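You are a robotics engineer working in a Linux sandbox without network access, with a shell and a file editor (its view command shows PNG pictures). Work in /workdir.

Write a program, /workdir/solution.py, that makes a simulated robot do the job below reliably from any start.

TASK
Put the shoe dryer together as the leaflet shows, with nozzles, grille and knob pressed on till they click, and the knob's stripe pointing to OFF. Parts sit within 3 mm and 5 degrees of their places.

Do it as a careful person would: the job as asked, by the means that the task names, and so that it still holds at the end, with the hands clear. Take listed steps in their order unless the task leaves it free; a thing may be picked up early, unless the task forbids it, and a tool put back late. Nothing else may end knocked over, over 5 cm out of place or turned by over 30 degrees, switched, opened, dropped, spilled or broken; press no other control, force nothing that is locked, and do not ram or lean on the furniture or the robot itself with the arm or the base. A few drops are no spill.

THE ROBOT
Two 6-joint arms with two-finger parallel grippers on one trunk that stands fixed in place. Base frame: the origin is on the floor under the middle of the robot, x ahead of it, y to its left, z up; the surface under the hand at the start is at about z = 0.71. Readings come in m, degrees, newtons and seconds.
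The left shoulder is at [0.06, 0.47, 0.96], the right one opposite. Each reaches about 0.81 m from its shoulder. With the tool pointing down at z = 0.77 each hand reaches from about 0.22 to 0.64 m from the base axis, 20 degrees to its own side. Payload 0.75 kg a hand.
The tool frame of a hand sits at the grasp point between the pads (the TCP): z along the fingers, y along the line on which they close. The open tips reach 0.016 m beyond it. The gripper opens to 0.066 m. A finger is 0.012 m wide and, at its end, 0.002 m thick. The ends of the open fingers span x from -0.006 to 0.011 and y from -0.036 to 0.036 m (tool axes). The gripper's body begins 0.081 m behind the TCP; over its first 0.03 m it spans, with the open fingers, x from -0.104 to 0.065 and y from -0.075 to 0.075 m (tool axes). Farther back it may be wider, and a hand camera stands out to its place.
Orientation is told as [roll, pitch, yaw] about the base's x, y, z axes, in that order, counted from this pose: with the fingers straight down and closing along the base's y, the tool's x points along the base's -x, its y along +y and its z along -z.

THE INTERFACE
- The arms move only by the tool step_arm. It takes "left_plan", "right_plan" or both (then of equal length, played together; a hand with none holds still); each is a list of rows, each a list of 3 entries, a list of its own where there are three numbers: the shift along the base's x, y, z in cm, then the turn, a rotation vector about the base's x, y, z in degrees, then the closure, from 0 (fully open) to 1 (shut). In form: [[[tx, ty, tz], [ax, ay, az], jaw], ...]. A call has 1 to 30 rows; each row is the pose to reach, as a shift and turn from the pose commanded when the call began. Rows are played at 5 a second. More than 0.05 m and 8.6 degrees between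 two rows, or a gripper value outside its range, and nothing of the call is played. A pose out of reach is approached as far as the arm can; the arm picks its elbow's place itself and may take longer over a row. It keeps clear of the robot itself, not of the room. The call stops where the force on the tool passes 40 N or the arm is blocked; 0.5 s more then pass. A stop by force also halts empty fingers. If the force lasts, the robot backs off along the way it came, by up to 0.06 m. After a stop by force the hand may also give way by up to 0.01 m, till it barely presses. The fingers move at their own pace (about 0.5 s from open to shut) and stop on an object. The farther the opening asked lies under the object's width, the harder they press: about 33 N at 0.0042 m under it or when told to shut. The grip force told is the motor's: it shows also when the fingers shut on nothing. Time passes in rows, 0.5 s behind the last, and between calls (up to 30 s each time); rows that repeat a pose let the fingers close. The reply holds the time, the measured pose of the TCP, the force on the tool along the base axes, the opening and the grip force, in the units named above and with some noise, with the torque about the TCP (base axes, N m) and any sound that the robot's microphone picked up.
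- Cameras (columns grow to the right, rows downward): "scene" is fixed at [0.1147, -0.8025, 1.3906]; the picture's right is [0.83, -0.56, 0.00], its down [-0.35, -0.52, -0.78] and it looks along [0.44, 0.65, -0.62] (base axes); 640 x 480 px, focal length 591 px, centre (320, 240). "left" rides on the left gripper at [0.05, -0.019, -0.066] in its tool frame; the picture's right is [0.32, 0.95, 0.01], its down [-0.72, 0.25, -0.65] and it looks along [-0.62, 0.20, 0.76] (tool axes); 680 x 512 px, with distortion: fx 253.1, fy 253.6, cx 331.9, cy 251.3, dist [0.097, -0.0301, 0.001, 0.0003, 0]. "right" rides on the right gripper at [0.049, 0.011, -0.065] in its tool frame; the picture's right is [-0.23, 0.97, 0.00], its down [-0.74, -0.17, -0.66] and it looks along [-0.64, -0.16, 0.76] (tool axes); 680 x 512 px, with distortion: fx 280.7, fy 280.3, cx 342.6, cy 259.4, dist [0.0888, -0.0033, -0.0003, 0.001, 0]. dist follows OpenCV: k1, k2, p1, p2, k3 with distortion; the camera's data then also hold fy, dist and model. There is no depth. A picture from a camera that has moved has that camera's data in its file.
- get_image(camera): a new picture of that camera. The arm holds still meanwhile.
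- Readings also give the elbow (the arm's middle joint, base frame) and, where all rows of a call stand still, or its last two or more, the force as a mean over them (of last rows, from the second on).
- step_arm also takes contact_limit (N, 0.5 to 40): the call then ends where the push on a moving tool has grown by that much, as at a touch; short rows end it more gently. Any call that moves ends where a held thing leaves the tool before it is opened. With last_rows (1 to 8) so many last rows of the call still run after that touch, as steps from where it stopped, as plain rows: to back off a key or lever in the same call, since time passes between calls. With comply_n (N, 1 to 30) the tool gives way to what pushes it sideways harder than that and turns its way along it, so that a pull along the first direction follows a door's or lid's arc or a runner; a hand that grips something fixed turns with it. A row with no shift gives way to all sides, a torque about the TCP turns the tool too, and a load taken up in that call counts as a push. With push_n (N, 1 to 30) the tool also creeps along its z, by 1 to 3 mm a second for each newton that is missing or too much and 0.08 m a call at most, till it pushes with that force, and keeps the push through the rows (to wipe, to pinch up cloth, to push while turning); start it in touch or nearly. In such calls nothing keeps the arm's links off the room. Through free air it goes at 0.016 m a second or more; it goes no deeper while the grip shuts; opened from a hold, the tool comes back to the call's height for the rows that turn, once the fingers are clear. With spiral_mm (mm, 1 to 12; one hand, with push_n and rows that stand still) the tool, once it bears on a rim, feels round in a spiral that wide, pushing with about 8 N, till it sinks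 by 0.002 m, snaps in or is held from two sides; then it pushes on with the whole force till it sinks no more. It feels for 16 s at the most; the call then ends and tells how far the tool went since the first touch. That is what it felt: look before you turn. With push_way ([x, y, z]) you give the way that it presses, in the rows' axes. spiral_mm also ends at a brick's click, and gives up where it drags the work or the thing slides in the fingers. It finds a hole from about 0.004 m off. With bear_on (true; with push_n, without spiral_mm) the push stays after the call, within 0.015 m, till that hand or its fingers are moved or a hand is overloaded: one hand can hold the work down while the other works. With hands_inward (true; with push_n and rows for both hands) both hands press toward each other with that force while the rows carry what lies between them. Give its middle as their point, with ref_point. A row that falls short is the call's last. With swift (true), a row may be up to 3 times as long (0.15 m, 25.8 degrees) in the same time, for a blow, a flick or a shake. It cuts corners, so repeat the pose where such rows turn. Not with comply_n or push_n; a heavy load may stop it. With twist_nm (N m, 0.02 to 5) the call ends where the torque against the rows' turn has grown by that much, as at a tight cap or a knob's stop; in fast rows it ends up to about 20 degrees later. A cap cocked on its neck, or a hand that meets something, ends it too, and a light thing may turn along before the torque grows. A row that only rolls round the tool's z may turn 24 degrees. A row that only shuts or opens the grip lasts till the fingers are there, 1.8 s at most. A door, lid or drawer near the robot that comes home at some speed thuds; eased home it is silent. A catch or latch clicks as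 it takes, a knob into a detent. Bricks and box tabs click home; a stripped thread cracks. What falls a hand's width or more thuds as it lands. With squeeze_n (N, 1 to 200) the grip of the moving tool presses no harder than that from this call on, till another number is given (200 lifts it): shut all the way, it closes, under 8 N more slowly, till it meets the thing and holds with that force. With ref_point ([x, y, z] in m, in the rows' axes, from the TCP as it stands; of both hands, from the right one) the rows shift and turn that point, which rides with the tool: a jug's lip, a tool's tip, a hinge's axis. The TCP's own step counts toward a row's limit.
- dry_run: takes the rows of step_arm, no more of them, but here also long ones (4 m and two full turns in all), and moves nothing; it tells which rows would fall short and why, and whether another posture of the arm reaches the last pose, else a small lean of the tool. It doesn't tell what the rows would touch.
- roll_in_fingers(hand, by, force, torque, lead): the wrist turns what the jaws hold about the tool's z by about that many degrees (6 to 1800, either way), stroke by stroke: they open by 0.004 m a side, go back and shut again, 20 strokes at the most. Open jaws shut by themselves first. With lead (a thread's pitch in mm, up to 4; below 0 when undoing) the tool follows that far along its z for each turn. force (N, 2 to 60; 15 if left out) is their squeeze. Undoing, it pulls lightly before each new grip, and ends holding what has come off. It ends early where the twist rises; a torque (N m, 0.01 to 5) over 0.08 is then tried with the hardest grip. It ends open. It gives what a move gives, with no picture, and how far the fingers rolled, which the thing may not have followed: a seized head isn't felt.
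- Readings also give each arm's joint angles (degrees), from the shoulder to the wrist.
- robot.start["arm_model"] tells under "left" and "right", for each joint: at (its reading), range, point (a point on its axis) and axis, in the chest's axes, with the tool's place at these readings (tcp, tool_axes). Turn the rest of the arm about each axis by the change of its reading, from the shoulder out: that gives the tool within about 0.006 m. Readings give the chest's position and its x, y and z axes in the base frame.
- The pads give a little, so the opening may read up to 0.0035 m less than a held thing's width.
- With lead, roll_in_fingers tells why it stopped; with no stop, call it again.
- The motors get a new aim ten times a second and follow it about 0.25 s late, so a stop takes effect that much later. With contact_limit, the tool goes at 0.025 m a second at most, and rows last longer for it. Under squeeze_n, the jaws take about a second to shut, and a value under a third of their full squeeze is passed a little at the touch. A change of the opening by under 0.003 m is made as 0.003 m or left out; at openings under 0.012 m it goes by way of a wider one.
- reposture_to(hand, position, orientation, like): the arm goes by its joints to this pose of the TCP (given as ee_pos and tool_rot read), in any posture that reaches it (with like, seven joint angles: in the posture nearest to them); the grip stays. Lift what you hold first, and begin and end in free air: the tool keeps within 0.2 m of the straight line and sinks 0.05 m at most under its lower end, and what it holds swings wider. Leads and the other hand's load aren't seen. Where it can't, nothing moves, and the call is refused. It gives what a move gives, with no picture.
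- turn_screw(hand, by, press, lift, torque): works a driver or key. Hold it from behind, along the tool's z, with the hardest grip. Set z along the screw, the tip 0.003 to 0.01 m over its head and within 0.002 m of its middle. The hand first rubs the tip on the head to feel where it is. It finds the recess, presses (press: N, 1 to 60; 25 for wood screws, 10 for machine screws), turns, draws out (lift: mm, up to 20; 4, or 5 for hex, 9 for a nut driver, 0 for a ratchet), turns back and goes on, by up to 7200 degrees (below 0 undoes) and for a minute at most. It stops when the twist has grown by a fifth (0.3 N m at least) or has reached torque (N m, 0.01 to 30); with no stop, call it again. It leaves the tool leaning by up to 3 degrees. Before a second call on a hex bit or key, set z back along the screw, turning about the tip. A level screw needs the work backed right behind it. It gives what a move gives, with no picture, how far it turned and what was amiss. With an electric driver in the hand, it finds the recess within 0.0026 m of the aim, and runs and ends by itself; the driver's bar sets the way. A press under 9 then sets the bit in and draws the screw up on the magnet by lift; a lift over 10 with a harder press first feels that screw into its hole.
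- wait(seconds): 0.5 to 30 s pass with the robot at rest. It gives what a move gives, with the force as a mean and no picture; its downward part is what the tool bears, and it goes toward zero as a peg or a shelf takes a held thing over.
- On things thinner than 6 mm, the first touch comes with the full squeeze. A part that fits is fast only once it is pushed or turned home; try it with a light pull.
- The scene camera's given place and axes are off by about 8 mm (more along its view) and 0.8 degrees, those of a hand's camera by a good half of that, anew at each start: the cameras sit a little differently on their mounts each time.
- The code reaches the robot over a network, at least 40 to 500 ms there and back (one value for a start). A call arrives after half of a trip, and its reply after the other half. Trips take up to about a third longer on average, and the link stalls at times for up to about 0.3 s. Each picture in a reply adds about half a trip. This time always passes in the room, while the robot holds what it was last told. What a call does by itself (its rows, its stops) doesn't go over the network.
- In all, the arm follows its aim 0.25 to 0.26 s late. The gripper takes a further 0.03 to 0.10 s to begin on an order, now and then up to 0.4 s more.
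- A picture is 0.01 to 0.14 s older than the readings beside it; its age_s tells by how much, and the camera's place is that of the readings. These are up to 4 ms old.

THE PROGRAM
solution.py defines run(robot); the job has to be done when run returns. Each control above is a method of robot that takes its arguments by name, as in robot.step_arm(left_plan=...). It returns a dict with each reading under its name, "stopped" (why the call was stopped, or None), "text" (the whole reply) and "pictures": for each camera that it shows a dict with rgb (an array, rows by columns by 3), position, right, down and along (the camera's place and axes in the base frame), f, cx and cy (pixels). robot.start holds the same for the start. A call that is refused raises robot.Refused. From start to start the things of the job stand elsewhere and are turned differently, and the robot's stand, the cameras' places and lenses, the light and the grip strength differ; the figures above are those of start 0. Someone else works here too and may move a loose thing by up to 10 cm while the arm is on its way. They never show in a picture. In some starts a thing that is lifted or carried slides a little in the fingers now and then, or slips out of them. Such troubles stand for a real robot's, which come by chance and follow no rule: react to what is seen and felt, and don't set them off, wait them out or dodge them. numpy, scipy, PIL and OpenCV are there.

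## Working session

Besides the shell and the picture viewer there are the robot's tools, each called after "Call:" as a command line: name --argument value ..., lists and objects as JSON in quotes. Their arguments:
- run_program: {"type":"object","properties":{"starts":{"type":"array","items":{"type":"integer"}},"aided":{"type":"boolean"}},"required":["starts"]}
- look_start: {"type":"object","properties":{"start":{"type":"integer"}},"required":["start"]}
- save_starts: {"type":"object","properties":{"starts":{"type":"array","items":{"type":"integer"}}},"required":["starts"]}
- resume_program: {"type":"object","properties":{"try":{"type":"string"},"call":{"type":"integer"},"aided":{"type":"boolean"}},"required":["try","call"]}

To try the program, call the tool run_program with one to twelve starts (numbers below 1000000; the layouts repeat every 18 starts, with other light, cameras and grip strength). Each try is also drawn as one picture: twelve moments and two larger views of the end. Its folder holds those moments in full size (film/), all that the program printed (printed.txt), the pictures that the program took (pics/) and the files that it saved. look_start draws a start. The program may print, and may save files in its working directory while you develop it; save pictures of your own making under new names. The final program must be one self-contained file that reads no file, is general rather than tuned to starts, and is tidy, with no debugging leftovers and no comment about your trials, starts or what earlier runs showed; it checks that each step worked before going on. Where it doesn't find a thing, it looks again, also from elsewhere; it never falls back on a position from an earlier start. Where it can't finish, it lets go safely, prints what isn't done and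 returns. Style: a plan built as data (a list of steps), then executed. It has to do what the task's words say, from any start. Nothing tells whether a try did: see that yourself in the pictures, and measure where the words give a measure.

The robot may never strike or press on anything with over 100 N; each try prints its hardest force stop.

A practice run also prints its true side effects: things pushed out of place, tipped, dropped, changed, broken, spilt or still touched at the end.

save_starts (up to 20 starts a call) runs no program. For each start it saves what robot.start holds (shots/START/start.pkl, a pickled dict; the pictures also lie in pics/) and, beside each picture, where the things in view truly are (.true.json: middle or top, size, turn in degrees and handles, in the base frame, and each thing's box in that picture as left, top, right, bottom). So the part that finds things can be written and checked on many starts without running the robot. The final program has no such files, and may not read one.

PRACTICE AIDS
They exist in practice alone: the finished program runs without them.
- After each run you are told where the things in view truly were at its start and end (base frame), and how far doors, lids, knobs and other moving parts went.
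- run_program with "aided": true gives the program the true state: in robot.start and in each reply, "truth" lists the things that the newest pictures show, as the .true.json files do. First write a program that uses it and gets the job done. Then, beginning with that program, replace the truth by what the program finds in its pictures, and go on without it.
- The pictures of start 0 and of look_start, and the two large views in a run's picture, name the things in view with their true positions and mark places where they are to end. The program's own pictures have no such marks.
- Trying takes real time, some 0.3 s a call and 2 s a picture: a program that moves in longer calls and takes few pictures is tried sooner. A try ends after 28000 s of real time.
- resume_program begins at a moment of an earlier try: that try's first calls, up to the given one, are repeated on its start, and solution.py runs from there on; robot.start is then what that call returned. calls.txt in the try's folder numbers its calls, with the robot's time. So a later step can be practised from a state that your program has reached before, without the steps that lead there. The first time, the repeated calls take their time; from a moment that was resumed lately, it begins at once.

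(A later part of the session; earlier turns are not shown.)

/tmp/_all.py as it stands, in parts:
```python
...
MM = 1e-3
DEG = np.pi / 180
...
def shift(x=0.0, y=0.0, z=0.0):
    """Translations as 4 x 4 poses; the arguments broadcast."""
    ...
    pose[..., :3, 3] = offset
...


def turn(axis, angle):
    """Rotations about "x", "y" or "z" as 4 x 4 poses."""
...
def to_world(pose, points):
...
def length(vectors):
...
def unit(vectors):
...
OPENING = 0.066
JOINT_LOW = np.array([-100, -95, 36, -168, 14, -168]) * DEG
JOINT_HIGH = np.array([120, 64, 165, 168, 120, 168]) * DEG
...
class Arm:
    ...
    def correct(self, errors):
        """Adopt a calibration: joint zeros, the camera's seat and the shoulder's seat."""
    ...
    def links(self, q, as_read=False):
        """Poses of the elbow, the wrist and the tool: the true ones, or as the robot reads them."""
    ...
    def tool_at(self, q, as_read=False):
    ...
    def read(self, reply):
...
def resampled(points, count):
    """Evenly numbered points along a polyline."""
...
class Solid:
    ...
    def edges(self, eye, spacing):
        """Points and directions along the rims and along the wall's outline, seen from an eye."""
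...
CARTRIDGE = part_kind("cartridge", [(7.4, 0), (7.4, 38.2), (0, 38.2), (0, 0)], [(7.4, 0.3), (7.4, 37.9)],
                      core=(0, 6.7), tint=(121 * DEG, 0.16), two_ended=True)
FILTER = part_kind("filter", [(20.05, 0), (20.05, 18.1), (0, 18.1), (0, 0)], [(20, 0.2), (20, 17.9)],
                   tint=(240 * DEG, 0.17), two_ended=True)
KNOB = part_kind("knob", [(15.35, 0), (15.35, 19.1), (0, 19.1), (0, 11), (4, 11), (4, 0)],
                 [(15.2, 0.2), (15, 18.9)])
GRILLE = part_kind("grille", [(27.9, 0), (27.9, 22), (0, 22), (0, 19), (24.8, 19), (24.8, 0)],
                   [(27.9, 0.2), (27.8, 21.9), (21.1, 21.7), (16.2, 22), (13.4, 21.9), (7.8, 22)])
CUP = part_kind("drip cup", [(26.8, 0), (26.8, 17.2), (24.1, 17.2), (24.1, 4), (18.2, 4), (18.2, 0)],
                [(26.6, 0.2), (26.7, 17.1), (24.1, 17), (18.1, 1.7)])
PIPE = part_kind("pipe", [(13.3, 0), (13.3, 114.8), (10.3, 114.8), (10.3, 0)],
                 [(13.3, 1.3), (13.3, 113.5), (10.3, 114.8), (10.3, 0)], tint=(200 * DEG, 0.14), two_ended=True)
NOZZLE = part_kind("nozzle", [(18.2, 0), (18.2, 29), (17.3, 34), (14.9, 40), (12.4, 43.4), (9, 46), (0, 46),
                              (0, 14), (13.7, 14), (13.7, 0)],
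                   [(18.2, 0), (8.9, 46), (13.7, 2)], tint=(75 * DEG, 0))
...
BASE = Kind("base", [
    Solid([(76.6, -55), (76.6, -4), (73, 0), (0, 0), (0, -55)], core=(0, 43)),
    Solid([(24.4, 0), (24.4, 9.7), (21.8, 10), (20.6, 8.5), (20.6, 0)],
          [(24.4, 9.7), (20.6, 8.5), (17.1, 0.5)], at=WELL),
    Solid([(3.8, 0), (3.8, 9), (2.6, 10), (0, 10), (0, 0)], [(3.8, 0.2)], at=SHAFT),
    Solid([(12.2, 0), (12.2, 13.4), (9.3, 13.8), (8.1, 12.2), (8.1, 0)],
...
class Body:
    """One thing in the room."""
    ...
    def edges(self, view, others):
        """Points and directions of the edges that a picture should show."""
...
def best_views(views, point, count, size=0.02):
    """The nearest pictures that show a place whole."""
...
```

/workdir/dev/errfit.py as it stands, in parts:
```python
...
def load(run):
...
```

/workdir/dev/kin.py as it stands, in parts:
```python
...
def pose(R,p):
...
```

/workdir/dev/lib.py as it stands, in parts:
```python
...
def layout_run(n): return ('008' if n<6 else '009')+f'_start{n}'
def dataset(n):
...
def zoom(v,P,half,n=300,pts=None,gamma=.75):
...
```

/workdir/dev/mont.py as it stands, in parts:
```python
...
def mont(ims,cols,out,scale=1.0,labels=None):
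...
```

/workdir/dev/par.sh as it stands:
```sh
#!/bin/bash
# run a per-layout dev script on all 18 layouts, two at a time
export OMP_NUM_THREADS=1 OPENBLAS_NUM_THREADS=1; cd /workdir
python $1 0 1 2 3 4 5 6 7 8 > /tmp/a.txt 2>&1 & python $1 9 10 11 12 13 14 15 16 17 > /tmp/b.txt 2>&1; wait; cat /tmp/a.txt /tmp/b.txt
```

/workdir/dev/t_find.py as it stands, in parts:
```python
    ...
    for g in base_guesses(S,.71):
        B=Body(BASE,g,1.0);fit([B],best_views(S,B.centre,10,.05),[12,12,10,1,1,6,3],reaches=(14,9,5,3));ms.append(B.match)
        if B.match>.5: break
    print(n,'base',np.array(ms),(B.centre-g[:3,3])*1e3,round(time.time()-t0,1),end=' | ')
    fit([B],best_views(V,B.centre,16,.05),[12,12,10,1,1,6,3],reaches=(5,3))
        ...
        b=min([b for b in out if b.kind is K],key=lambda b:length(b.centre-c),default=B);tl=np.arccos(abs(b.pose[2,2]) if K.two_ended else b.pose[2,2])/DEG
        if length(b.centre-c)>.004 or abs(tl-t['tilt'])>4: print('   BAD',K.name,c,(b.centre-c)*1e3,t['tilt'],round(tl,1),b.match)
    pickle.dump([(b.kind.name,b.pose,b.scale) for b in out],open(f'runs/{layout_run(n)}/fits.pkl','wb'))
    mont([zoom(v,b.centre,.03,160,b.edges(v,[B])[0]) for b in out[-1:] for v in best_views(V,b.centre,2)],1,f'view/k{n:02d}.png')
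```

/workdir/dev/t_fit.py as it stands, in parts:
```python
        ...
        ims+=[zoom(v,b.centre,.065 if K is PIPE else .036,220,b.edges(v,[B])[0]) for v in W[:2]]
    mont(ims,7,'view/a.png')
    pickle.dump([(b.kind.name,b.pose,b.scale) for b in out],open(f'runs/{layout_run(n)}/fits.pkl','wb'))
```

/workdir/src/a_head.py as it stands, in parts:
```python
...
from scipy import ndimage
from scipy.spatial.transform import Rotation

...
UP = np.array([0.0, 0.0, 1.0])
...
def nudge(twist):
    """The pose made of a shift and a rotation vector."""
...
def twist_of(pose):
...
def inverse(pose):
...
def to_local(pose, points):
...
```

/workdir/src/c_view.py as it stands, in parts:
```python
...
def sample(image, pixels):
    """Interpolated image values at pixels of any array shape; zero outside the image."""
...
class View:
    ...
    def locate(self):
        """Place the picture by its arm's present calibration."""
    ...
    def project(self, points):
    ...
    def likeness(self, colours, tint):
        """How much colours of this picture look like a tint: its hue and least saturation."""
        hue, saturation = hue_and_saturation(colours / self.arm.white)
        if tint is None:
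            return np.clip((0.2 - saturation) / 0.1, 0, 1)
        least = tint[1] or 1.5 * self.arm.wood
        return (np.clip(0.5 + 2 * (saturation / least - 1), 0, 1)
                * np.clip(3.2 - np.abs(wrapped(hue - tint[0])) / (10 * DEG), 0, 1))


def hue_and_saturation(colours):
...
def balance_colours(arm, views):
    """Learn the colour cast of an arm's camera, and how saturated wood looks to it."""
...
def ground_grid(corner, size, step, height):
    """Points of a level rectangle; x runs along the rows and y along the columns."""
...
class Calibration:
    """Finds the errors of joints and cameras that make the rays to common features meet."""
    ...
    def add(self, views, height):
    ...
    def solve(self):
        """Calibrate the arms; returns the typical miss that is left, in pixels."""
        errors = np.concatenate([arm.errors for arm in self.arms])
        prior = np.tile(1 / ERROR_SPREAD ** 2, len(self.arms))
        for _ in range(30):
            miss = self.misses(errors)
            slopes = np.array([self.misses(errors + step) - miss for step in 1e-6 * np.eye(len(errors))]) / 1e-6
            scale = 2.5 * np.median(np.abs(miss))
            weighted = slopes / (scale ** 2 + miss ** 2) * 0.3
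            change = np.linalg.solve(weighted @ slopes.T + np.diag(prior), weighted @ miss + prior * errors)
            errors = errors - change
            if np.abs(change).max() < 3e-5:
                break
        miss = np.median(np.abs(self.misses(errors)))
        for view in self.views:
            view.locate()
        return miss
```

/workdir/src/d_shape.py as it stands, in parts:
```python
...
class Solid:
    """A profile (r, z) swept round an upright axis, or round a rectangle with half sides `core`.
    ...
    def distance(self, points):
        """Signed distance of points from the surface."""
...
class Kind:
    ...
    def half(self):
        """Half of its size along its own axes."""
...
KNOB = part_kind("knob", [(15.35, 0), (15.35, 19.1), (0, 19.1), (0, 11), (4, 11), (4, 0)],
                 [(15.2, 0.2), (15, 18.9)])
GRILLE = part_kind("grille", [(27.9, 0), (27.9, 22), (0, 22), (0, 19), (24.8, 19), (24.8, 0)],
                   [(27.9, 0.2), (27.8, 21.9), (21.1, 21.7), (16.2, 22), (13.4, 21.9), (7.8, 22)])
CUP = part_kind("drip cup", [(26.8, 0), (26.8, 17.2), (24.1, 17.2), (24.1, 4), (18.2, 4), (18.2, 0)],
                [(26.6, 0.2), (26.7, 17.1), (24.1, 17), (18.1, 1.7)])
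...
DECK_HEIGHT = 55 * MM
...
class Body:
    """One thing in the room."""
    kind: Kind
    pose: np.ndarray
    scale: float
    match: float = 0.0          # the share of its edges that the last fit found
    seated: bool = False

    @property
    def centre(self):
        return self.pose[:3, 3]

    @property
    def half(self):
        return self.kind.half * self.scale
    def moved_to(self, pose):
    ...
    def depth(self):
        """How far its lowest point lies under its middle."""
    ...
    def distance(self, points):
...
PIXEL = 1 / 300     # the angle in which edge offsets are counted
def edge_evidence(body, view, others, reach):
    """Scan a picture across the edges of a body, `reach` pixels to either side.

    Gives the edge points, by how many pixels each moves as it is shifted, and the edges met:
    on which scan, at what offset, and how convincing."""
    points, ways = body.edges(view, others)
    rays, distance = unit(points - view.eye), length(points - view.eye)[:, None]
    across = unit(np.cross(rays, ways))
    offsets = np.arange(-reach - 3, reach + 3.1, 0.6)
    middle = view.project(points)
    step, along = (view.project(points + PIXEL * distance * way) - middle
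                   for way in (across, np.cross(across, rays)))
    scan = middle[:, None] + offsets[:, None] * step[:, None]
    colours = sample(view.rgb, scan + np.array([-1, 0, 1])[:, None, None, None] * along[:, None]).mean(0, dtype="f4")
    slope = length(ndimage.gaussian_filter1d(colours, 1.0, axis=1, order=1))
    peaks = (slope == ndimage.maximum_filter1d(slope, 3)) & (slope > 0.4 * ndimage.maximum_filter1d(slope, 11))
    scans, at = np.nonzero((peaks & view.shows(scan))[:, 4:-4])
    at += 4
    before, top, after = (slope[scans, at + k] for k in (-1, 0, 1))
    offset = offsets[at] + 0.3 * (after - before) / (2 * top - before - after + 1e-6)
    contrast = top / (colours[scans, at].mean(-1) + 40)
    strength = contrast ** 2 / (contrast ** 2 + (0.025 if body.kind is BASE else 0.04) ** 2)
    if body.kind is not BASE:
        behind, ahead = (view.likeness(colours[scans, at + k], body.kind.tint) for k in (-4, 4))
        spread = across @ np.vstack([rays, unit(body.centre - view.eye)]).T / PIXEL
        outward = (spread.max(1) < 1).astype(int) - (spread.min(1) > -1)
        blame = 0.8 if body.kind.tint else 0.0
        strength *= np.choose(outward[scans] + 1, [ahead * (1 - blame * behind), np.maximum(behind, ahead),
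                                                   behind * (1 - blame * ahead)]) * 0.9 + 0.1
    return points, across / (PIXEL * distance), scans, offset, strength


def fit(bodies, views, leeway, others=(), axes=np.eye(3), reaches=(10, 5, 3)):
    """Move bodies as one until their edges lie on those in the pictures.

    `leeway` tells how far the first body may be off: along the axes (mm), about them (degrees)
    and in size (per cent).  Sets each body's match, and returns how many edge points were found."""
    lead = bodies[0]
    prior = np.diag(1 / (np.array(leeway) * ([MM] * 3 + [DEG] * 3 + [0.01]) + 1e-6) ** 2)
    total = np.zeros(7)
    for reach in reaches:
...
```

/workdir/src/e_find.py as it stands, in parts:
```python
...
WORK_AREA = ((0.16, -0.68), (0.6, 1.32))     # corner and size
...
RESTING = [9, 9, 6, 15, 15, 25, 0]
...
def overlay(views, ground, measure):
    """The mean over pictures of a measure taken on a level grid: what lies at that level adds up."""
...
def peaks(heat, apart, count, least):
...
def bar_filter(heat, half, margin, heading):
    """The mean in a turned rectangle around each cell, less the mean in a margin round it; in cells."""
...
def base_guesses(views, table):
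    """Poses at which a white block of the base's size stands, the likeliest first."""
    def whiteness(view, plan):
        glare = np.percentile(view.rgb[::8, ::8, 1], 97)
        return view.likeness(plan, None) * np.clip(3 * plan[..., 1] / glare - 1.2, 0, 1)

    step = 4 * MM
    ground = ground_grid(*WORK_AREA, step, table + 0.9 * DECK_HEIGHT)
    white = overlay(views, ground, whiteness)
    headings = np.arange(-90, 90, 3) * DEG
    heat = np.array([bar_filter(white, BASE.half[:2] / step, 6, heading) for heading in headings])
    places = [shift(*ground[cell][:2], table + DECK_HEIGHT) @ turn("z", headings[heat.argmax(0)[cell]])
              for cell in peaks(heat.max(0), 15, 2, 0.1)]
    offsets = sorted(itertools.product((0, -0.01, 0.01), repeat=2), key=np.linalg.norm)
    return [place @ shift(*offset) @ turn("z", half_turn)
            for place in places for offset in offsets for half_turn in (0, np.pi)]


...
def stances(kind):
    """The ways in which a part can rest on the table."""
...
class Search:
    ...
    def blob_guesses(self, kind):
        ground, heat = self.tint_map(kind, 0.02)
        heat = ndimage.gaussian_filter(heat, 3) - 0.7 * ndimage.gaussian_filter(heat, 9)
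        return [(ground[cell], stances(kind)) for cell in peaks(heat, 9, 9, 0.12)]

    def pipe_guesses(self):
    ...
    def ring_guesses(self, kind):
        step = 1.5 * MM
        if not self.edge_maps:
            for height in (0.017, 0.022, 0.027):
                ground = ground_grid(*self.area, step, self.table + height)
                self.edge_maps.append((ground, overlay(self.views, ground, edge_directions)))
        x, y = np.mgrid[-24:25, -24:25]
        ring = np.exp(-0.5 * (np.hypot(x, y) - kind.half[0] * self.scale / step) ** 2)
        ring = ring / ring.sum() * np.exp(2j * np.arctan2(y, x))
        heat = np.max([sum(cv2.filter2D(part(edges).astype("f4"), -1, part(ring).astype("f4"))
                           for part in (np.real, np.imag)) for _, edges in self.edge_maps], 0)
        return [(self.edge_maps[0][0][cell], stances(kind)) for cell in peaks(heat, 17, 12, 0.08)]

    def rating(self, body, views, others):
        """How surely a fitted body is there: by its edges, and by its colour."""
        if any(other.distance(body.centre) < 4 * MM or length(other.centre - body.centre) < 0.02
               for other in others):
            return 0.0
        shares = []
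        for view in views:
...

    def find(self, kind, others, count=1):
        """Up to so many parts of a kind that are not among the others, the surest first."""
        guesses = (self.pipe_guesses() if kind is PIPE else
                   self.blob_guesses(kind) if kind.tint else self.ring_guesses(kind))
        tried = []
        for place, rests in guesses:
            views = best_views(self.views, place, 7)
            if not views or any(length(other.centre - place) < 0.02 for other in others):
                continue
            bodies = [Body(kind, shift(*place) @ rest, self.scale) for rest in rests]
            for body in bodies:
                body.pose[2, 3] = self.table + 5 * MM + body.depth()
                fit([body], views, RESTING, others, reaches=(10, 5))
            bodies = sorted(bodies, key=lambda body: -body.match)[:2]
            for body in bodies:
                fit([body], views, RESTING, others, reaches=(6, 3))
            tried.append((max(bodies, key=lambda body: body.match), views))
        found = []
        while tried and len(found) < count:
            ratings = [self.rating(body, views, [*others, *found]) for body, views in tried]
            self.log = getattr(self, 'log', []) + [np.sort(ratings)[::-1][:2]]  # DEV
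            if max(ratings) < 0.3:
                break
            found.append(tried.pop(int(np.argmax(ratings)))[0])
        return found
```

```bash
cd /workdir && cat > dev/t_look.py <<'EOF'
from lib import *
KN={k.name:k for k in(CARTRIDGE,FILTER,KNOB,GRILLE,CUP,PIPE,NOZZLE,BASE)}
ims=[]
for n,P in((1,[.328,.45,.724]),(13,[.284,-.378,.721]),(9,[.268,.448,.742]),(3,[.387,-.19,.712]),(5,[.40,-.32,.733]),(14,[.484,.203,.728])):
    arms,V,tr=dataset(n);P=np.array(P)
    Bs=[Body(KN[k],p,s) for k,p,s in pickle.load(open(f'runs/{layout_run(n)}/fits.pkl','rb'))];b=min(Bs,key=lambda b:length(b.centre-P))
    ims+=[zoom(v,P,.036,190,b.edges(v,[])[0]) for v in best_views(V,P,7)]
mont(ims,7,'view/a.png')
EOF
python dev/t_look.py
```

```text
(no output)
```

View /workdir/view/a.png

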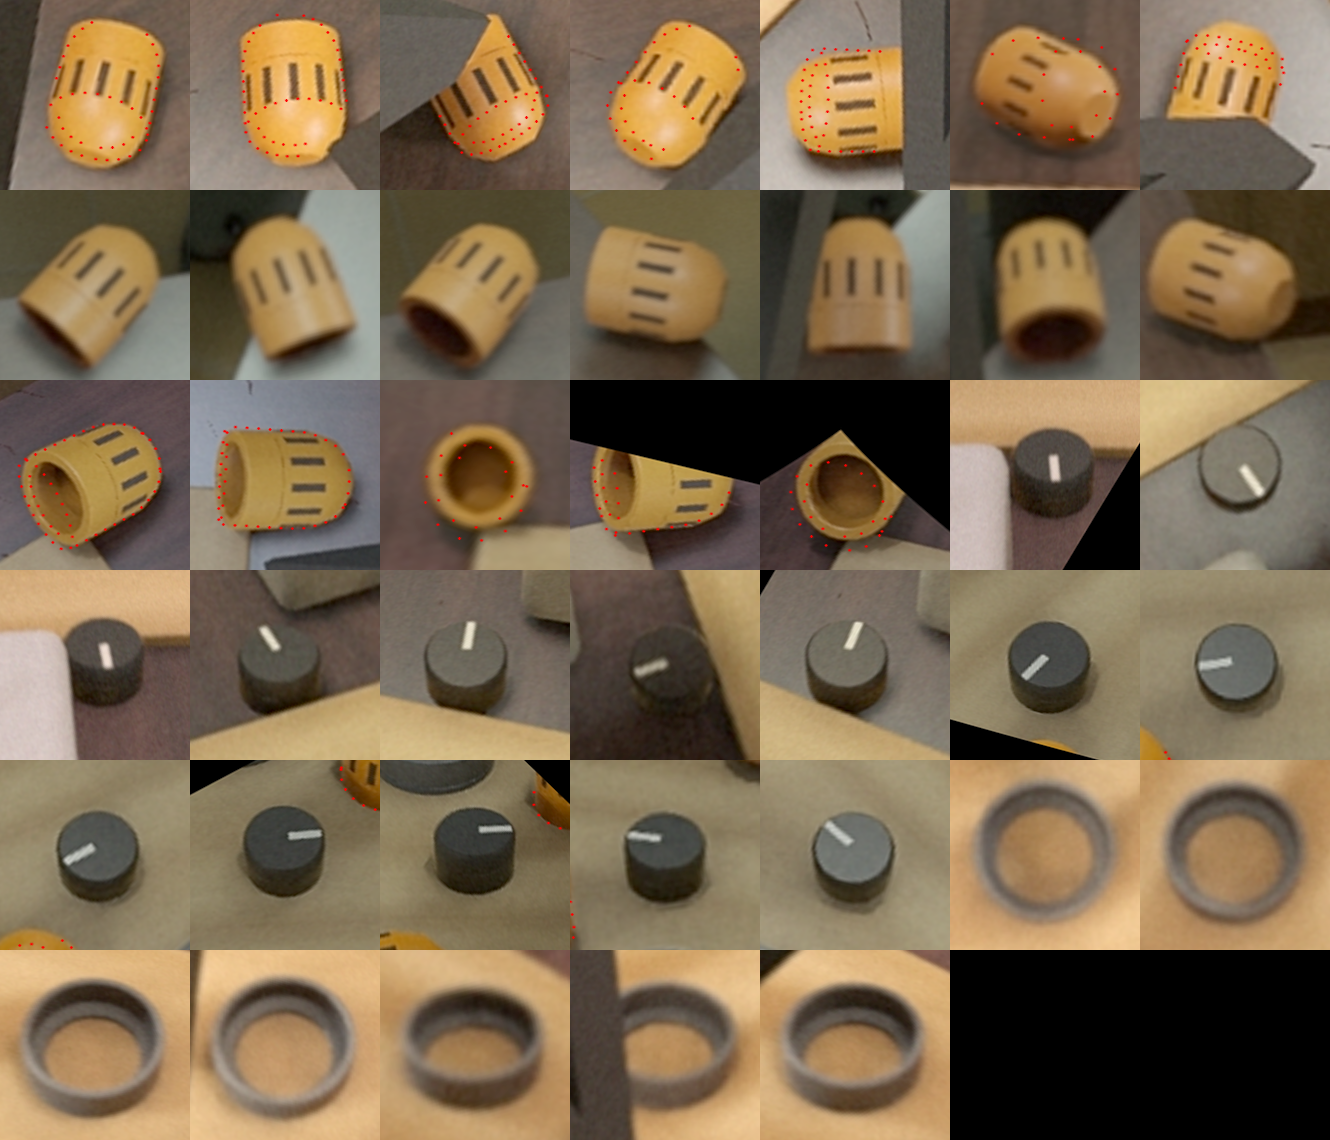

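```bash
cd /workdir && python - <<'EOF'
s=open('src/d_shape.py').read()
s=s.replace('''                 [(15.2, 0.2), (15, 18.9)])
''','''                 [(15.2, 0.2), (15, 18.9)])
STRIPE = Solid([(1.7, -1), (1.7, 0), (0, 0), (0, -1)], [(1.7, 0)], (4.8, 0), (8, 0, 9.8))
KNOB.solids.append(STRIPE)
''')
s=s.replace('''    rays, distance = unit(points - view.eye), length(points - view.eye)[:, None]
''','''    rays = unit(points - view.eye)
    grain = np.maximum(PIXEL * length(points - view.eye), 0.1 * MM * reach)[:, None]
''')
s=s.replace('''    step, along = (view.project(points + PIXEL * distance * way) - middle
                   for way in (across, np.cross(across, rays)))''','''    step, along = (view.project(points + grain * way) - middle for way in (across, np.cross(across, rays)))''')
s=s.replace("across / (PIXEL * distance), scans","across / grain, scans")
s=s.replace('''        blame = 0.8 if body.kind.tint else 0.0
        strength *= np.choose(outward[scans] + 1, [ahead * (1 - blame * behind), np.maximum(behind, ahead),
                                                   behind * (1 - blame * ahead)]) * 0.9 + 0.1
''','''        drop = np.clip(2 * outward[scans] * (behind - ahead) + (0.2 if body.kind.tint else 1), 0, 1)
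        strength *= 0.1 + 0.9 * np.sqrt(np.maximum(behind, ahead)) * np.where(outward[scans], drop, 1)
''')
s+='''def best_fit(body, poses, views, leeway, others=(), axes=np.eye(3)):
    """The best of the fits of a body that begin at several poses."""
    trials = [body.moved_to(pose) for pose in poses]
    for trial in trials:
        fit([trial], views, leeway, others, axes)
    return max(trials, key=lambda trial: trial.match)


'''
open('src/d_shape.py','w').write(s)
s=open('src/c_view.py').read()
s=s.replace("return np.clip((0.2 - saturation) / 0.1, 0, 1)","return np.clip(2 - 2 * saturation / self.arm.wood, 0, 1)")
s=s.replace("least = tint[1] or 1.5 * self.arm.wood","least = tint[1] or 1.45 * self.arm.wood")
open('src/c_view.py','w').write(s)
s=open('src/e_find.py').read()
s=s.replace('''        return [(ground[cell], stances(kind)) for cell in peaks(heat, 9, 9, 0.12)]''','''        return [(ground[cell], stances(kind)) for cell in peaks(heat, 9, 9, 0.1)]''')
s=s.replace('''        return [(self.edge_maps[0][0][cell], stances(kind)) for cell in peaks(heat, 17, 12, 0.08)]
''','''        return [(self.edge_maps[0][0][cell], stances(kind)[:2]) for cell in peaks(heat, 17, 12, 0.08)]

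    def stripe_guesses(self):
        def brightness(_, plan):
            level = np.log(plan.min(-1) + 15)
            return level - cv2.morphologyEx(level, cv2.MORPH_OPEN, np.ones((6, 6), "u1"))

        guesses, headings = [], np.arange(0, 180, 15) * DEG
        for height in (0.019, 0.027):
            ground = ground_grid(*self.area, 1.5 * MM, self.table + height)
            bright = overlay(self.views, ground, brightness)
            heat = np.array([bar_filter(bright, (4.3, 1.2), 4, heading) for heading in headings])
            for cell, back in itertools.product(peaks(heat.max(0), 21, 3, 0.2), (0, np.pi)):
                rest = turn("z", headings[heat.argmax(0)[cell]] + back)
                guesses.append((ground[cell] - STRIPE.at[0] * rest[:3, 0], [rest]))
        return guesses
''')
a=s.index('    def rating(')
s=s[:a]+'''    def find(self, kind, others, count=1):
        """Up to so many parts of a kind that are not among the others, the surest first."""
        guesses = (self.pipe_guesses() if kind is PIPE else self.blob_guesses(kind) if kind.tint else
                   self.ring_guesses(kind) + (self.stripe_guesses() if kind is KNOB else []))
        tried = []
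        for place, rests in guesses:
            views = best_views(self.views, place, 7)
            if not views or any(length(other.centre - place) < 0.02 for other in others):
                continue
            body = Body(kind, np.eye(4), self.scale)
            poses = [shift(*place[:2], self.table + 5 * MM + body.moved_to(rest).depth()) @ rest for rest in rests]
            body = best_fit(body, poses, views, RESTING, others)
            if body.match > 0.25:
                tried.append((best_fit(body, body.pose @ wobbles(kind), views, RESTING, others), views))
        found = []
        while tried and len(found) < count:
            ratings = [rating(body, views, [*others, *found]) for body, views in tried]
            self.log = getattr(self, 'log', []) + [np.sort(ratings)[::-1][:2]]  # DEV
            if max(ratings) < 0.27:
                break
            found.append(tried.pop(int(np.argmax(ratings)))[0])
        return found


def wobbles(kind):
    """Small turns, and an about-turn, that get a fit out of a false rest."""
    tips = [turn(axis, angle * DEG) for axis in "xy" for angle in (-18, 18)] if kind is not PIPE else []
    return np.array([np.eye(4), *tips] + ([] if kind.two_ended else [turn("x", np.pi)]))


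def rating(body, views, others):
    """How surely a fitted body is there: by its edges, and by the colours in its outline."""
    if any(other.distance(body.centre) < 4 * MM or length(other.centre - body.centre) < 0.02 for other in others):
        return 0.0
    shares = []
    for view in views:
        points = body.edges(view, others)[0]
        points = np.vstack([body.centre + (points - body.centre) * part for part in (0.4, 0.65, 0.9)])
        pixels = view.project(points)
        if body.kind is KNOB and (view.eye - body.centre) @ body.pose[:3, 2] > 0:
            stripe = to_world(body.pose, STRIPE.at + np.outer([-4, 0, 4], [MM, 0, 0]))
            gaps = length(np.cross(stripe[:, None] - view.eye, unit(points - view.eye)))
            pixels = pixels[gaps.min(0) > 4.5 * MM]
        if len(pixels) > 20:
            colours = sample(view.rgb, pixels)
            fitting = view.likeness(colours, body.kind.tint)
            if not body.kind.tint:
                fitting = 1 - 4 * fitting * (colours[:, 2] > 1.7 * np.percentile(colours[:, 2], 40) + 12)
            shares.append(fitting.mean())
    return body.match * np.clip(np.percentile(shares, 60) / 0.8, 0, 1) if shares else 0.0


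'''
open('src/e_find.py','w').write(s)
EOF
sed -i "s/print(n,'base',np.array(ms),(B.centre-g\[:3,3\])\*1e3,round(time.time()-t0,1),end=' | ')/print(n,len(ms),end=' | ')/; s/abs(tl-t\['tilt'\])>4/abs(tl-t['tilt'])>5/" dev/t_find.py; dev/par.sh dev/t_find.py; python dev/mont.py view/a.png 9 1 view/k??.png
```

```text
0 1 | pipe [ 0.56] nozz [ 0.56] filt [ 0.67] cart [ 0.58  0.04] gril [ 0.81  0.43] drip [ 0.57  0.29] knob [ 0.58  0.51] 24 s
1 19 | pipe [ 0.56] nozz [ 0.60  0.20] filt [ 0.69] cart [ 0.60] gril [ 0.82  0.46] drip [ 0.66  0.22] knob [ 0.61  0.58] 35 s
   BAD nozzle [ 0.33  0.45  0.72] [-0.85  0.43 -1.00] 90 83.4 0.5997219753152716
2 1 | pipe [ 0.65] nozz [ 0.57  0.19] filt [ 0.64] cart [ 0.63] gril [ 0.76  0.44] drip [ 0.57  0.19] knob [ 0.65  0.59] 27 s
3 19 | pipe [ 0.56] nozz [ 0.59  0.18] filt [ 0.73] cart [ 0.76] gril [ 0.76  0.55] drip [ 0.61  0.33] knob [ 0.51  0.45] 34 s
4 1 | pipe [ 0.56] nozz [ 0.58] filt [ 0.63] cart [ 0.61  0.10] gril [ 0.75  0.39] drip [ 0.56  0.25] knob [ 0.55  0.55] 28 s
5 1 | pipe [ 0.64] nozz [ 0.67] filt [ 0.65] cart [ 0.72  0.05] gril [ 0.78  0.45] drip [ 0.60  0.38] knob [ 0.58  0.54] 29 s
6 1 | pipe [ 0.63  0.32] nozz [ 0.65] filt [ 0.71] cart [ 0.72] gril [ 0.77  0.53] drip [ 0.66  0.14] knob [ 0.65  0.65] 33 s
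7 1 | pipe [ 0.62] nozz [ 0.70  0.26] filt [ 0.72] cart [ 0.58] gril [ 0.83  0.51] drip [ 0.65  0.28] knob [ 0.66  0.66] 29 s
8 1 | pipe [ 0.62] nozz [ 0.61  0.26] filt [ 0.65] cart [ 0.69] gril [ 0.77  0.51] drip [ 0.68  0.16] knob [ 0.61  0.54] 33 s
9 1 | pipe [ 0.58] nozz [ 0.56  0.31] filt [ 0.72] cart [ 0.65] gril [ 0.84  0.52] drip [ 0.66  0.40] knob [ 0.58  0.25] 24 s
10 1 | pipe [ 0.54] nozz [ 0.65] filt [ 0.67] cart [ 0.73] gril [ 0.73  0.59] drip [ 0.61  0.17] knob [ 0.70  0.70] 28 s
11 1 | pipe [ 0.58] nozz [ 0.64  0.43] filt [ 0.66  0.25] cart [ 0.77  0.07] gril [ 0.80  0.50] drip [ 0.57  0.26] knob [ 0.65  0.34] 33 s
12 1 | pipe [ 0.42] nozz [ 0.63  0.20] filt [ 0.74] cart [ 0.64  0.04] gril [ 0.82  0.46] drip [ 0.57  0.35] knob [ 0.58  0.30] 26 s
13 1 | pipe [ 0.52  0.31] nozz [ 0.49] filt [ 0.72] cart [ 0.66] gril [ 0.78  0.39] drip [ 0.54  0.20] knob [ 0.57  0.50] 29 s
14 1 | pipe [ 0.57] nozz [ 0.54] filt [ 0.63] cart [ 0.66] gril [ 0.75  0.43] drip [ 0.49  0.29] knob [ 0.66  0.58] 32 s
15 1 | pipe [ 0.71  0.28] nozz [ 0.62  0.40] filt [ 0.67] cart [ 0.70] gril [ 0.75  0.45] drip [ 0.65  0.28] knob [ 0.72  0.72] 30 s
16 1 | pipe [ 0.58] nozz [ 0.60  0.30] filt [ 0.73] cart [ 0.66] gril [ 0.77  0.48] drip [ 0.68  0.23] knob [ 0.70  0.63] 31 s
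17 1 | pipe [ 0.60  0.27] nozz [ 0.63  0.26] filt [ 0.66] cart [ 0.74] gril [ 0.80  0.54] drip [ 0.73  0.23] knob [ 0.61  0.47] 31 s
```

View /workdir/view/a.png

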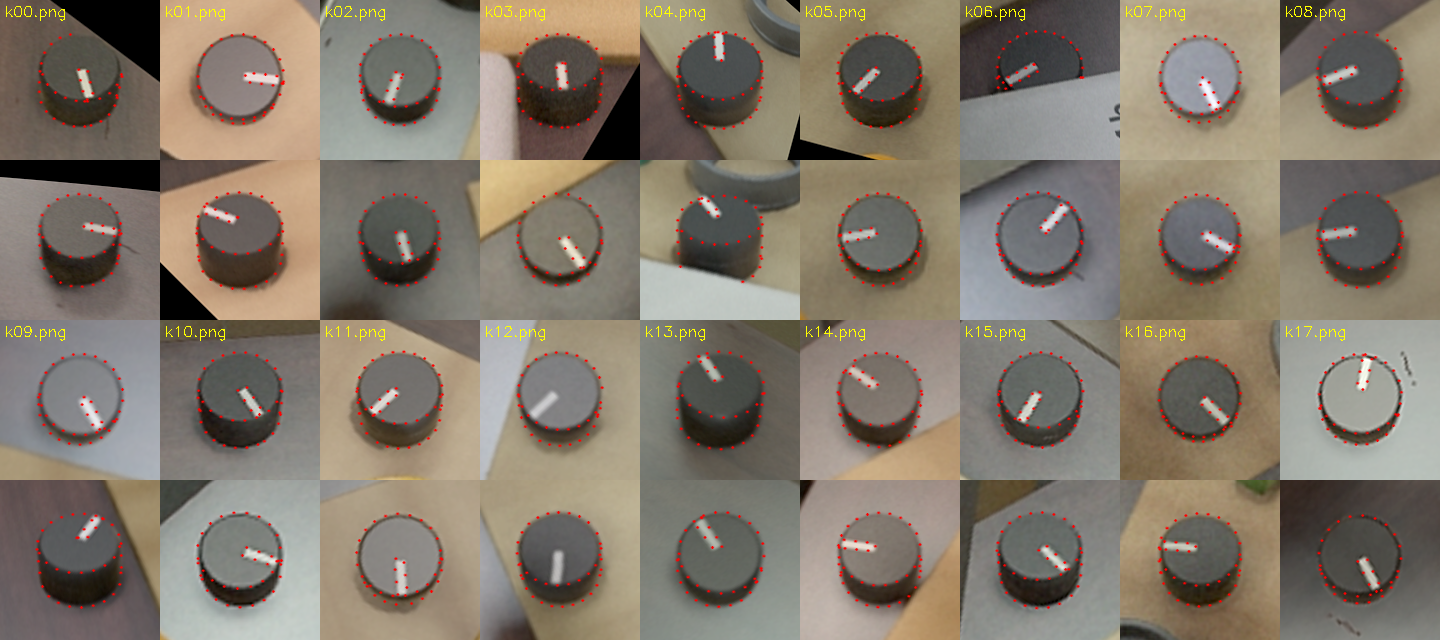

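```bash
cd /workdir
python - <<'EOF'
s=open('src/e_find.py').read()
s=s.replace("for place in places for offset in offsets for half_turn in (0, np.pi)]","for offset in offsets for place in places for half_turn in (0, np.pi)]")
s=s.replace('''                tried.append((best_fit(body, body.pose @ wobbles(kind), views, RESTING, others), views))
''','''                tried.append((best_fit(body, body.pose @ wobbles(kind), views, RESTING, others), views))
''')
open('src/e_find.py','w').write(s)
s=open('src/d_shape.py').read()
a=s.index('def fit(bodies')
s=s[:a]+'''def fit(body, views, leeway, others=(), axes=np.eye(3), reaches=(10, 5, 3)):
    """A copy of a body, moved until its edges lie on those in the pictures.

    `leeway` tells how far it may be off: along the axes (mm), about them (degrees) and in size (%)."""
    others = [other for other in others if other is not body]
    body = body.moved_to(body.pose)
    prior = np.diag(1 / (np.array(leeway) * ([MM] * 3 + [DEG] * 3 + [0.01]) + 1e-6) ** 2)
    total = np.zeros(7)
    for reach in reaches:
        if body.kind is KNOB and reach < 6:
            body.pose = body.pose @ turn("z", stripe_angle(body, views))
        points, gains, scans, offsets, strengths = zip(*(edge_evidence(body, v, others, reach) for v in views))
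        firsts = np.cumsum([0, *map(len, points)])
        scans = np.concatenate([scan + first for scan, first in zip(scans, firsts)])
        points, gains, offsets, strengths = map(np.concatenate, (points, gains, offsets, strengths))
        levers = points - body.centre
        slopes = np.c_[gains @ axes, np.cross(levers, gains) @ axes, (gains * levers).sum(1)]
        change = np.zeros(7)
        for blur in np.geomspace(0.5 * reach, max(0.7, 0.15 * reach), 10):
            pull = strengths * np.exp(-0.5 * ((offsets - (slopes @ change)[scans]) / blur) ** 2)
            found = np.bincount(scans, pull, len(points))
            weight = 0.3 / (found + 0.25) / max(1, blur)
            change = np.linalg.solve((slopes.T * weight * found) @ slopes + prior,
                                     slopes.T @ (weight * np.bincount(scans, pull * offsets, len(points)))
                                     - prior @ total)
        total += change
        body.pose = (shift(*body.centre) @ nudge(np.r_[axes @ change[:3], axes @ change[3:6]])
                     @ shift(*-body.centre) @ body.pose)
        body.scale *= 1 + change[6]
    body.shown, body.match = len(points), np.minimum(found, 1).sum() / (len(points) + 8)
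    return body


def best_fit(body, poses, views, leeway, others=(), axes=np.eye(3)):
    """The best of the fits of a body that begin at several poses."""
    others = [other for other in others if other is not body]
    return max((fit(body.moved_to(pose), views, leeway, others, axes) for pose in poses),
               key=lambda trial: trial.match)


def stripe_angle(knob, views):
    """By how much the bright stripe on the knob's top lies off the knob's x axis."""
    angles = np.arange(-180, 180, 2) * DEG
    spokes = turn("z", angles)[:, None, :3, 0] * np.linspace(6, 13, 8)[:, None] * MM + STRIPE.at * UP
    glow = np.zeros(len(angles))
    for view in views:
        if to_local(knob.pose, view.eye)[2] > 0.02:
            pixels = view.project(to_world(knob.pose, spokes * knob.scale))
            level = np.median(sample(view.rgb, pixels).min(-1), 1)
            glow += np.maximum(level - ndimage.grey_opening(level, 25, mode="wrap"), 0)
    glow = ndimage.gaussian_filter1d(glow, 4, mode="wrap")
    return angles[glow.argmax()] if glow.max() > 8 else 0.0


'''
s=s.replace('''    match: float = 0.0          # the share of its edges that the last fit found
''','''    shown: int = 0              # how many edge points the last fit looked for
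    match: float = 0.0          # the share of them that it found
''')
open('src/d_shape.py','w').write(s)
s=open('src/c_view.py').read()
s=s.replace('''            view.locate()
        return miss

''','''            view.locate()
        return miss

    def reframe(self, move):
        """Move the frame that the arms and their pictures are placed in."""
        for arm in self.arms:
            arm.correct(np.r_[arm.errors[:12], twist_of(shift(*-arm.shoulder) @ move @ arm.root)])
        for view in self.views:
            view.locate()

    def cloud(self):
        """Where the features lie whose rays cross cleanly."""
        points = []
        for i, j, rays in self.pairs:
            first, second = self.views[i], self.views[j]
            a, b = rays[:, 0] @ first.pose[:3, :3].T, rays[:, 1] @ second.pose[:3, :3].T
            normal, base = np.cross(a, b), second.eye - first.eye
            along = (np.cross(base, b) * normal).sum(1) / (length(normal) ** 2 + 1e-9)
            clean = (length(normal) > 0.15) & (np.abs(unit(normal) @ base) < 0.7 * MM) & (along > 0.05)
            points.append((first.eye + a * along[:, None])[clean])
        return np.vstack(points)

''')
open('src/c_view.py','w').write(s)
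s=open('src/a_head.py').read()
s=s.replace("from scipy.spatial.transform","from scipy.spatial import KDTree\nfrom scipy.spatial.transform")
open('src/a_head.py','w').write(s)
s=open('dev/t_find.py').read()
s=s.replace("fit([B],","B=fit(B,")
open('dev/t_find.py','w').write(s)
EOF
cat > src/f_room.py <<'EOF'
# ---------------------------------------------------------------- free space

# The hand as balls (x, y, z, radius) in the tool's axes; a finger's y counts outward from its pad.
FINGER_BALLS = np.array([[-1, 1, 15.5, 1.5], [6.5, 1, 15.5, 1.5], [-4, 4, 5, 3], [7, 4, 5, 3],
                         [-7, 8, -8, 5], [7.5, 8, -8, 5], [-10.5, 12, -22, 7.5], [8, 12, -22, 7.5],
                         [-13.5, 15, -40, 11.5], [11.5, 15, -40, 11.5], [-17, 16, -60, 16],
                         [12, 16, -60, 16], [-4, 20, -88, 23]]) * MM
PALM_BALLS = np.array([[0, 35, -108, 28], [0, -35, -108, 28], [0, 0, -108, 28], [0, 0, -140, 35],
                       [0, 0, -172, 33], [-50, 0, -105, 24], [-80, 0, -107, 28], [35, 0, -100, 18]]) * MM
BOARD = 8 * MM
TRUNK = (np.array([0.0, 0, 0.85]), np.array([0.17, 0.6, 0.04]))      # middle and half size


def box_distance(beyond):
    """The distance from a box, given how far points lie beyond each pair of its faces."""
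    return length(np.maximum(beyond, 0)) + np.minimum(beyond.max(-1), 0)


def arm_balls(arm, q, width):
    """Middles (... x n x 3) and radii of balls that cover fingers, hand and forearm."""
    fingers = FINGER_BALLS + [0, width / 2, 0, 0]
    camera = np.array([57, 15 * arm.sign, -75, 19]) * MM
    hand = np.vstack([fingers, fingers * [1, -1, 1, 1], PALM_BALLS, camera])
    elbow, wrist, tool = arm.links(q)
    forearm = np.linspace(wrist[..., :3, 3], elbow[..., :3, 3], 7, axis=-2)[..., :5, :]
    return np.concatenate([to_world(tool, hand[:, :3]), forearm], -2), np.r_[hand[:, 3], [0.036] * 5]


def part_balls(body):
    """Middles and radii of balls that cover a part, in its own frame."""
    radius = body.half[:2].max()
    reach = max(0, body.half[2] - 0.6 * radius)
    count = 1 + int(np.ceil(1.5 * reach / radius))
    return np.outer(np.linspace(-reach, reach, count), UP), np.full(count, radius)


class Room:
    """What is known of the table and of all that stands on it."""

    CELL = 3 * MM

    def __init__(self, base):
        self.base, self.parts = base, []
        self.table = base.centre[2] - DECK_HEIGHT * base.scale
        self.ground = ground_grid(*WORK_AREA, self.CELL, self.table + BOARD)
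        self.boards = self.flat = self.clutter = None

    @property
    def bodies(self):
        return [self.base, *self.parts]

    def besides(self, *bodies):
        return [body for body in self.bodies if body not in bodies]

    def chart(self, views, cloud):
        """Map the boards, the places flat enough to set a part down, and the other things."""
        def woodiness(view, plan):
            hue, saturation = hue_and_saturation(plan / view.arm.white)
            return ((np.abs(hue - 66 * DEG) < 15 * DEG) & (saturation > 0.55 * view.arm.wood)
                    & (plan[..., 0] > np.percentile(view.rgb[::8, ::8, 0], 60)))

        wood = overlay(views, self.ground, woodiness) > 0.55
        wood = ndimage.binary_opening(ndimage.binary_fill_holes(wood), iterations=6)
        patches, count = ndimage.label(wood)
        places = (np.array([body.centre for body in self.bodies]) - self.ground[0, 0])[:, 1::-1] / self.CELL
        among = cv2.fillConvexPoly(np.zeros(wood.shape, "u1"), cv2.convexHull(places.astype("i4")), 1) > 0
        self.boards = np.zeros(wood.shape, "u1")
        for patch in (patches == k + 1 for k in range(count)):
            if (patch & among).sum() > 500:
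                outline = cv2.boxPoints(cv2.minAreaRect(np.argwhere(patch)[:, ::-1].astype("f4")))
                cv2.fillConvexPoly(self.boards, np.round(outline).astype("i4"), 1)
        self.flat = self.CELL * (ndimage.distance_transform_edt(self.boards)
                                 + ndimage.distance_transform_edt(1 - self.boards)) * among
        self.boards = cv2.dilate(self.boards, np.ones((3, 3), "u1"))
        cloud = cloud[(cloud[:, 2] > self.table + 2 * BOARD) & (cloud[:, 0] > WORK_AREA[0][0] + 0.05)]
        cloud = cloud[np.min([body.distance(cloud) for body in self.bodies], 0) > 0.012]
        company = KDTree(cloud).query_ball_point(cloud, 0.015, return_length=True)
        self.clutter = KDTree(cloud[company >= 8])

    def floor(self, points):
        """The height of the table or board under points."""
        cells = (points - self.ground[0, 0])[..., 1::-1] / self.CELL
        return self.table + BOARD * sample(self.boards, cells)

    def gaps(self, points, bodies):
        """The distance of points from the table, the robot's trunk and the given bodies."""
        gaps = np.minimum(points[..., 2] - self.floor(points),
                          box_distance(np.abs(points - TRUNK[0]) - TRUNK[1]))
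        for body in bodies:
            near = length(points - body.centre) < length(body.half) + 0.07
            if near.any():
                local = np.abs(to_local(body.pose, points[near]))
                if body.kind.is_round:
                    local = np.c_[length(local[:, :2]), np.zeros(len(local)), local[:, 2]]
                gaps[near] = np.minimum(gaps[near], body.distance(points[near]) if body.kind is BASE
                                        else box_distance(local - body.half))
        return gaps

    def clutter_gaps(self, points):
        """The distance of points from features seen on other things; a rough guide only."""
        return self.clutter.query(points, distance_upper_bound=0.08)[0] - 0.01

    def crowding(self, arm, q, width, bodies):
        """A cost for postures that come close to things; infinite where they would touch."""
        middles, radii = arm_balls(arm, q, width)
        wanted = np.minimum(4 * MM + 0.7 * radii, 0.018)
        room = (self.gaps(middles, bodies) - radii) / wanted
        tightest = room.min(-1)
        rough = np.clip(1 - (self.clutter_gaps(middles) - radii) / wanted, 0, 1).max(-1)
        return np.where(tightest > 0.2, 4 * np.clip(1 - tightest, 0, 1) ** 2 + 2 * rough ** 2, np.inf)

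    def route(self, arm, goal, load=None):
        """Postures that lead the arm, with what it holds, over everything to a goal."""
        def lifted(q, height):
            reach = length((arm.tool_at(q)[:3, 3] - arm.shoulder)[:2])
            angle = height / max(reach, 0.3)
            return np.clip(q + angle * np.array([0, -1.5, 0.5, 0, 0.8, 0]), JOINT_LOW, JOINT_HIGH)

        def strain(corners):
            q = resampled(np.array([arm.q, *corners]), 61)
            middles, radii = arm_balls(arm, q, arm.width if load else OPENING)
            if load:
                own, sizes = part_balls(load)
                carried = to_world(arm.tool_at(q) @ inverse(arm.tool) @ load.pose, own)
                middles, radii = np.concatenate([middles, carried], 1), np.r_[radii, sizes]
            gaps = np.minimum(self.gaps(middles, self.besides(load)), self.clutter_gaps(middles) + 0.01) - radii
            gone = np.minimum(gaps[0] + 0.3 * length(middles - middles[0]),
                              gaps[-1] + 0.3 * length(middles - middles[-1]))
            shortfall = np.maximum(np.minimum(gone - 3 * MM, 0.03) - gaps, 0)
            return shortfall.max() + 3 * max(0, min(gaps[[0, -1]].min(), 0.012) - gaps.min())

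        routes = []
        for out, back in sorted(itertools.product((0, 0.04, 0.09, 0.15, 0.22), repeat=2), key=sum):
            corners = [lifted(q, height) for q, height in ((arm.q, out), (goal, back)) if height] + [goal]
            routes.append((strain(corners), len(routes), corners))
            if routes[-1][0] == 0:
                break
        trace("route", routes[-1][:2], min(routes)[:2])  # DEV
        return min(routes)[2]

    def spots(self, part, count):
        """Flat, roomy places for setting a part down, some way apart."""
        cells = self.ground[::3, ::3][self.flat[::3, ::3] > length(part.half) + 8 * MM]
        raised = cells + 0.02 * UP
        room = np.min([self.clutter_gaps(raised), *(body.distance(raised) for body in self.besides(part))], 0)
        worth = np.where(room > length(part.half) + 0.015,
                         np.minimum(room, 0.09) - 0.25 * np.abs(cells[:, 1]) - 0.1 * np.abs(cells[:, 0] - 0.35), -1)
        spots = []
        while len(spots) < count and len(worth) and worth.max() > -1:
            spots.append(cells[worth.argmax()])
            worth[length(cells - spots[-1]) < 0.06] = -1
        return [np.r_[spot[:2], self.floor(spot)] for spot in spots]


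EOF
cat > dev/t_room.py <<'EOF'
from lib import *
cv2.setNumThreads(1)
KN={k.name:k for k in(CARTRIDGE,FILTER,KNOB,GRILLE,CUP,PIPE,NOZZLE,BASE)}
for n in map(int,sys.argv[1:]):
    arms,V,tr=dataset(n)
    for a in arms: balance_colours(a,V)
    Bs=[Body(KN[k],p,s) for k,p,s in pickle.load(open(f'runs/{layout_run(n)}/fits.pkl','rb'))]
    C=Calibration(arms);C.add(V,.73)
    B=Bs[0];L=shift(*B.centre)@turn('z',np.arctan2(B.pose[1,0],B.pose[0,0]))@inverse(B.pose);C.reframe(L)
    for b in Bs:b.pose=L@b.pose
    cl=C.cloud()
    R=Room(Bs[0]);R.parts=Bs[1:];R.chart(V,cl)
    pickle.dump(([a.errors for a in arms],[(b.kind.name,b.pose,b.scale) for b in Bs],R.boards,R.flat,R.clutter,cl),open(f'runs/{layout_run(n)}/room.pkl','wb'))
    im=np.dstack([overlay(V,R.ground,lambda v,p:p[...,k]) for k in(2,1,0)]).astype('u1')
    im[cv2.Canny(R.boards*255,50,100)>0]=(0,255,0)
    for p in R.clutter.data: cv2.circle(im,tuple(((p-R.ground[0,0])[1::-1]/R.CELL).astype(int).tolist()),1,(0,0,255),-1)
    for p in R.spots([b for b in Bs if b.kind is CUP][0],6): cv2.circle(im,tuple(((p-R.ground[0,0])[1::-1]/R.CELL).astype(int).tolist()),8,(255,255,0),1)
    cv2.imwrite(f'view/k{n:02d}.png',im[::-1,::-1])
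EOF
dev/par.sh dev/t_room.py; python dev/mont.py view/a.png 3 1 view/k??.png
```

```text
(no output)
```

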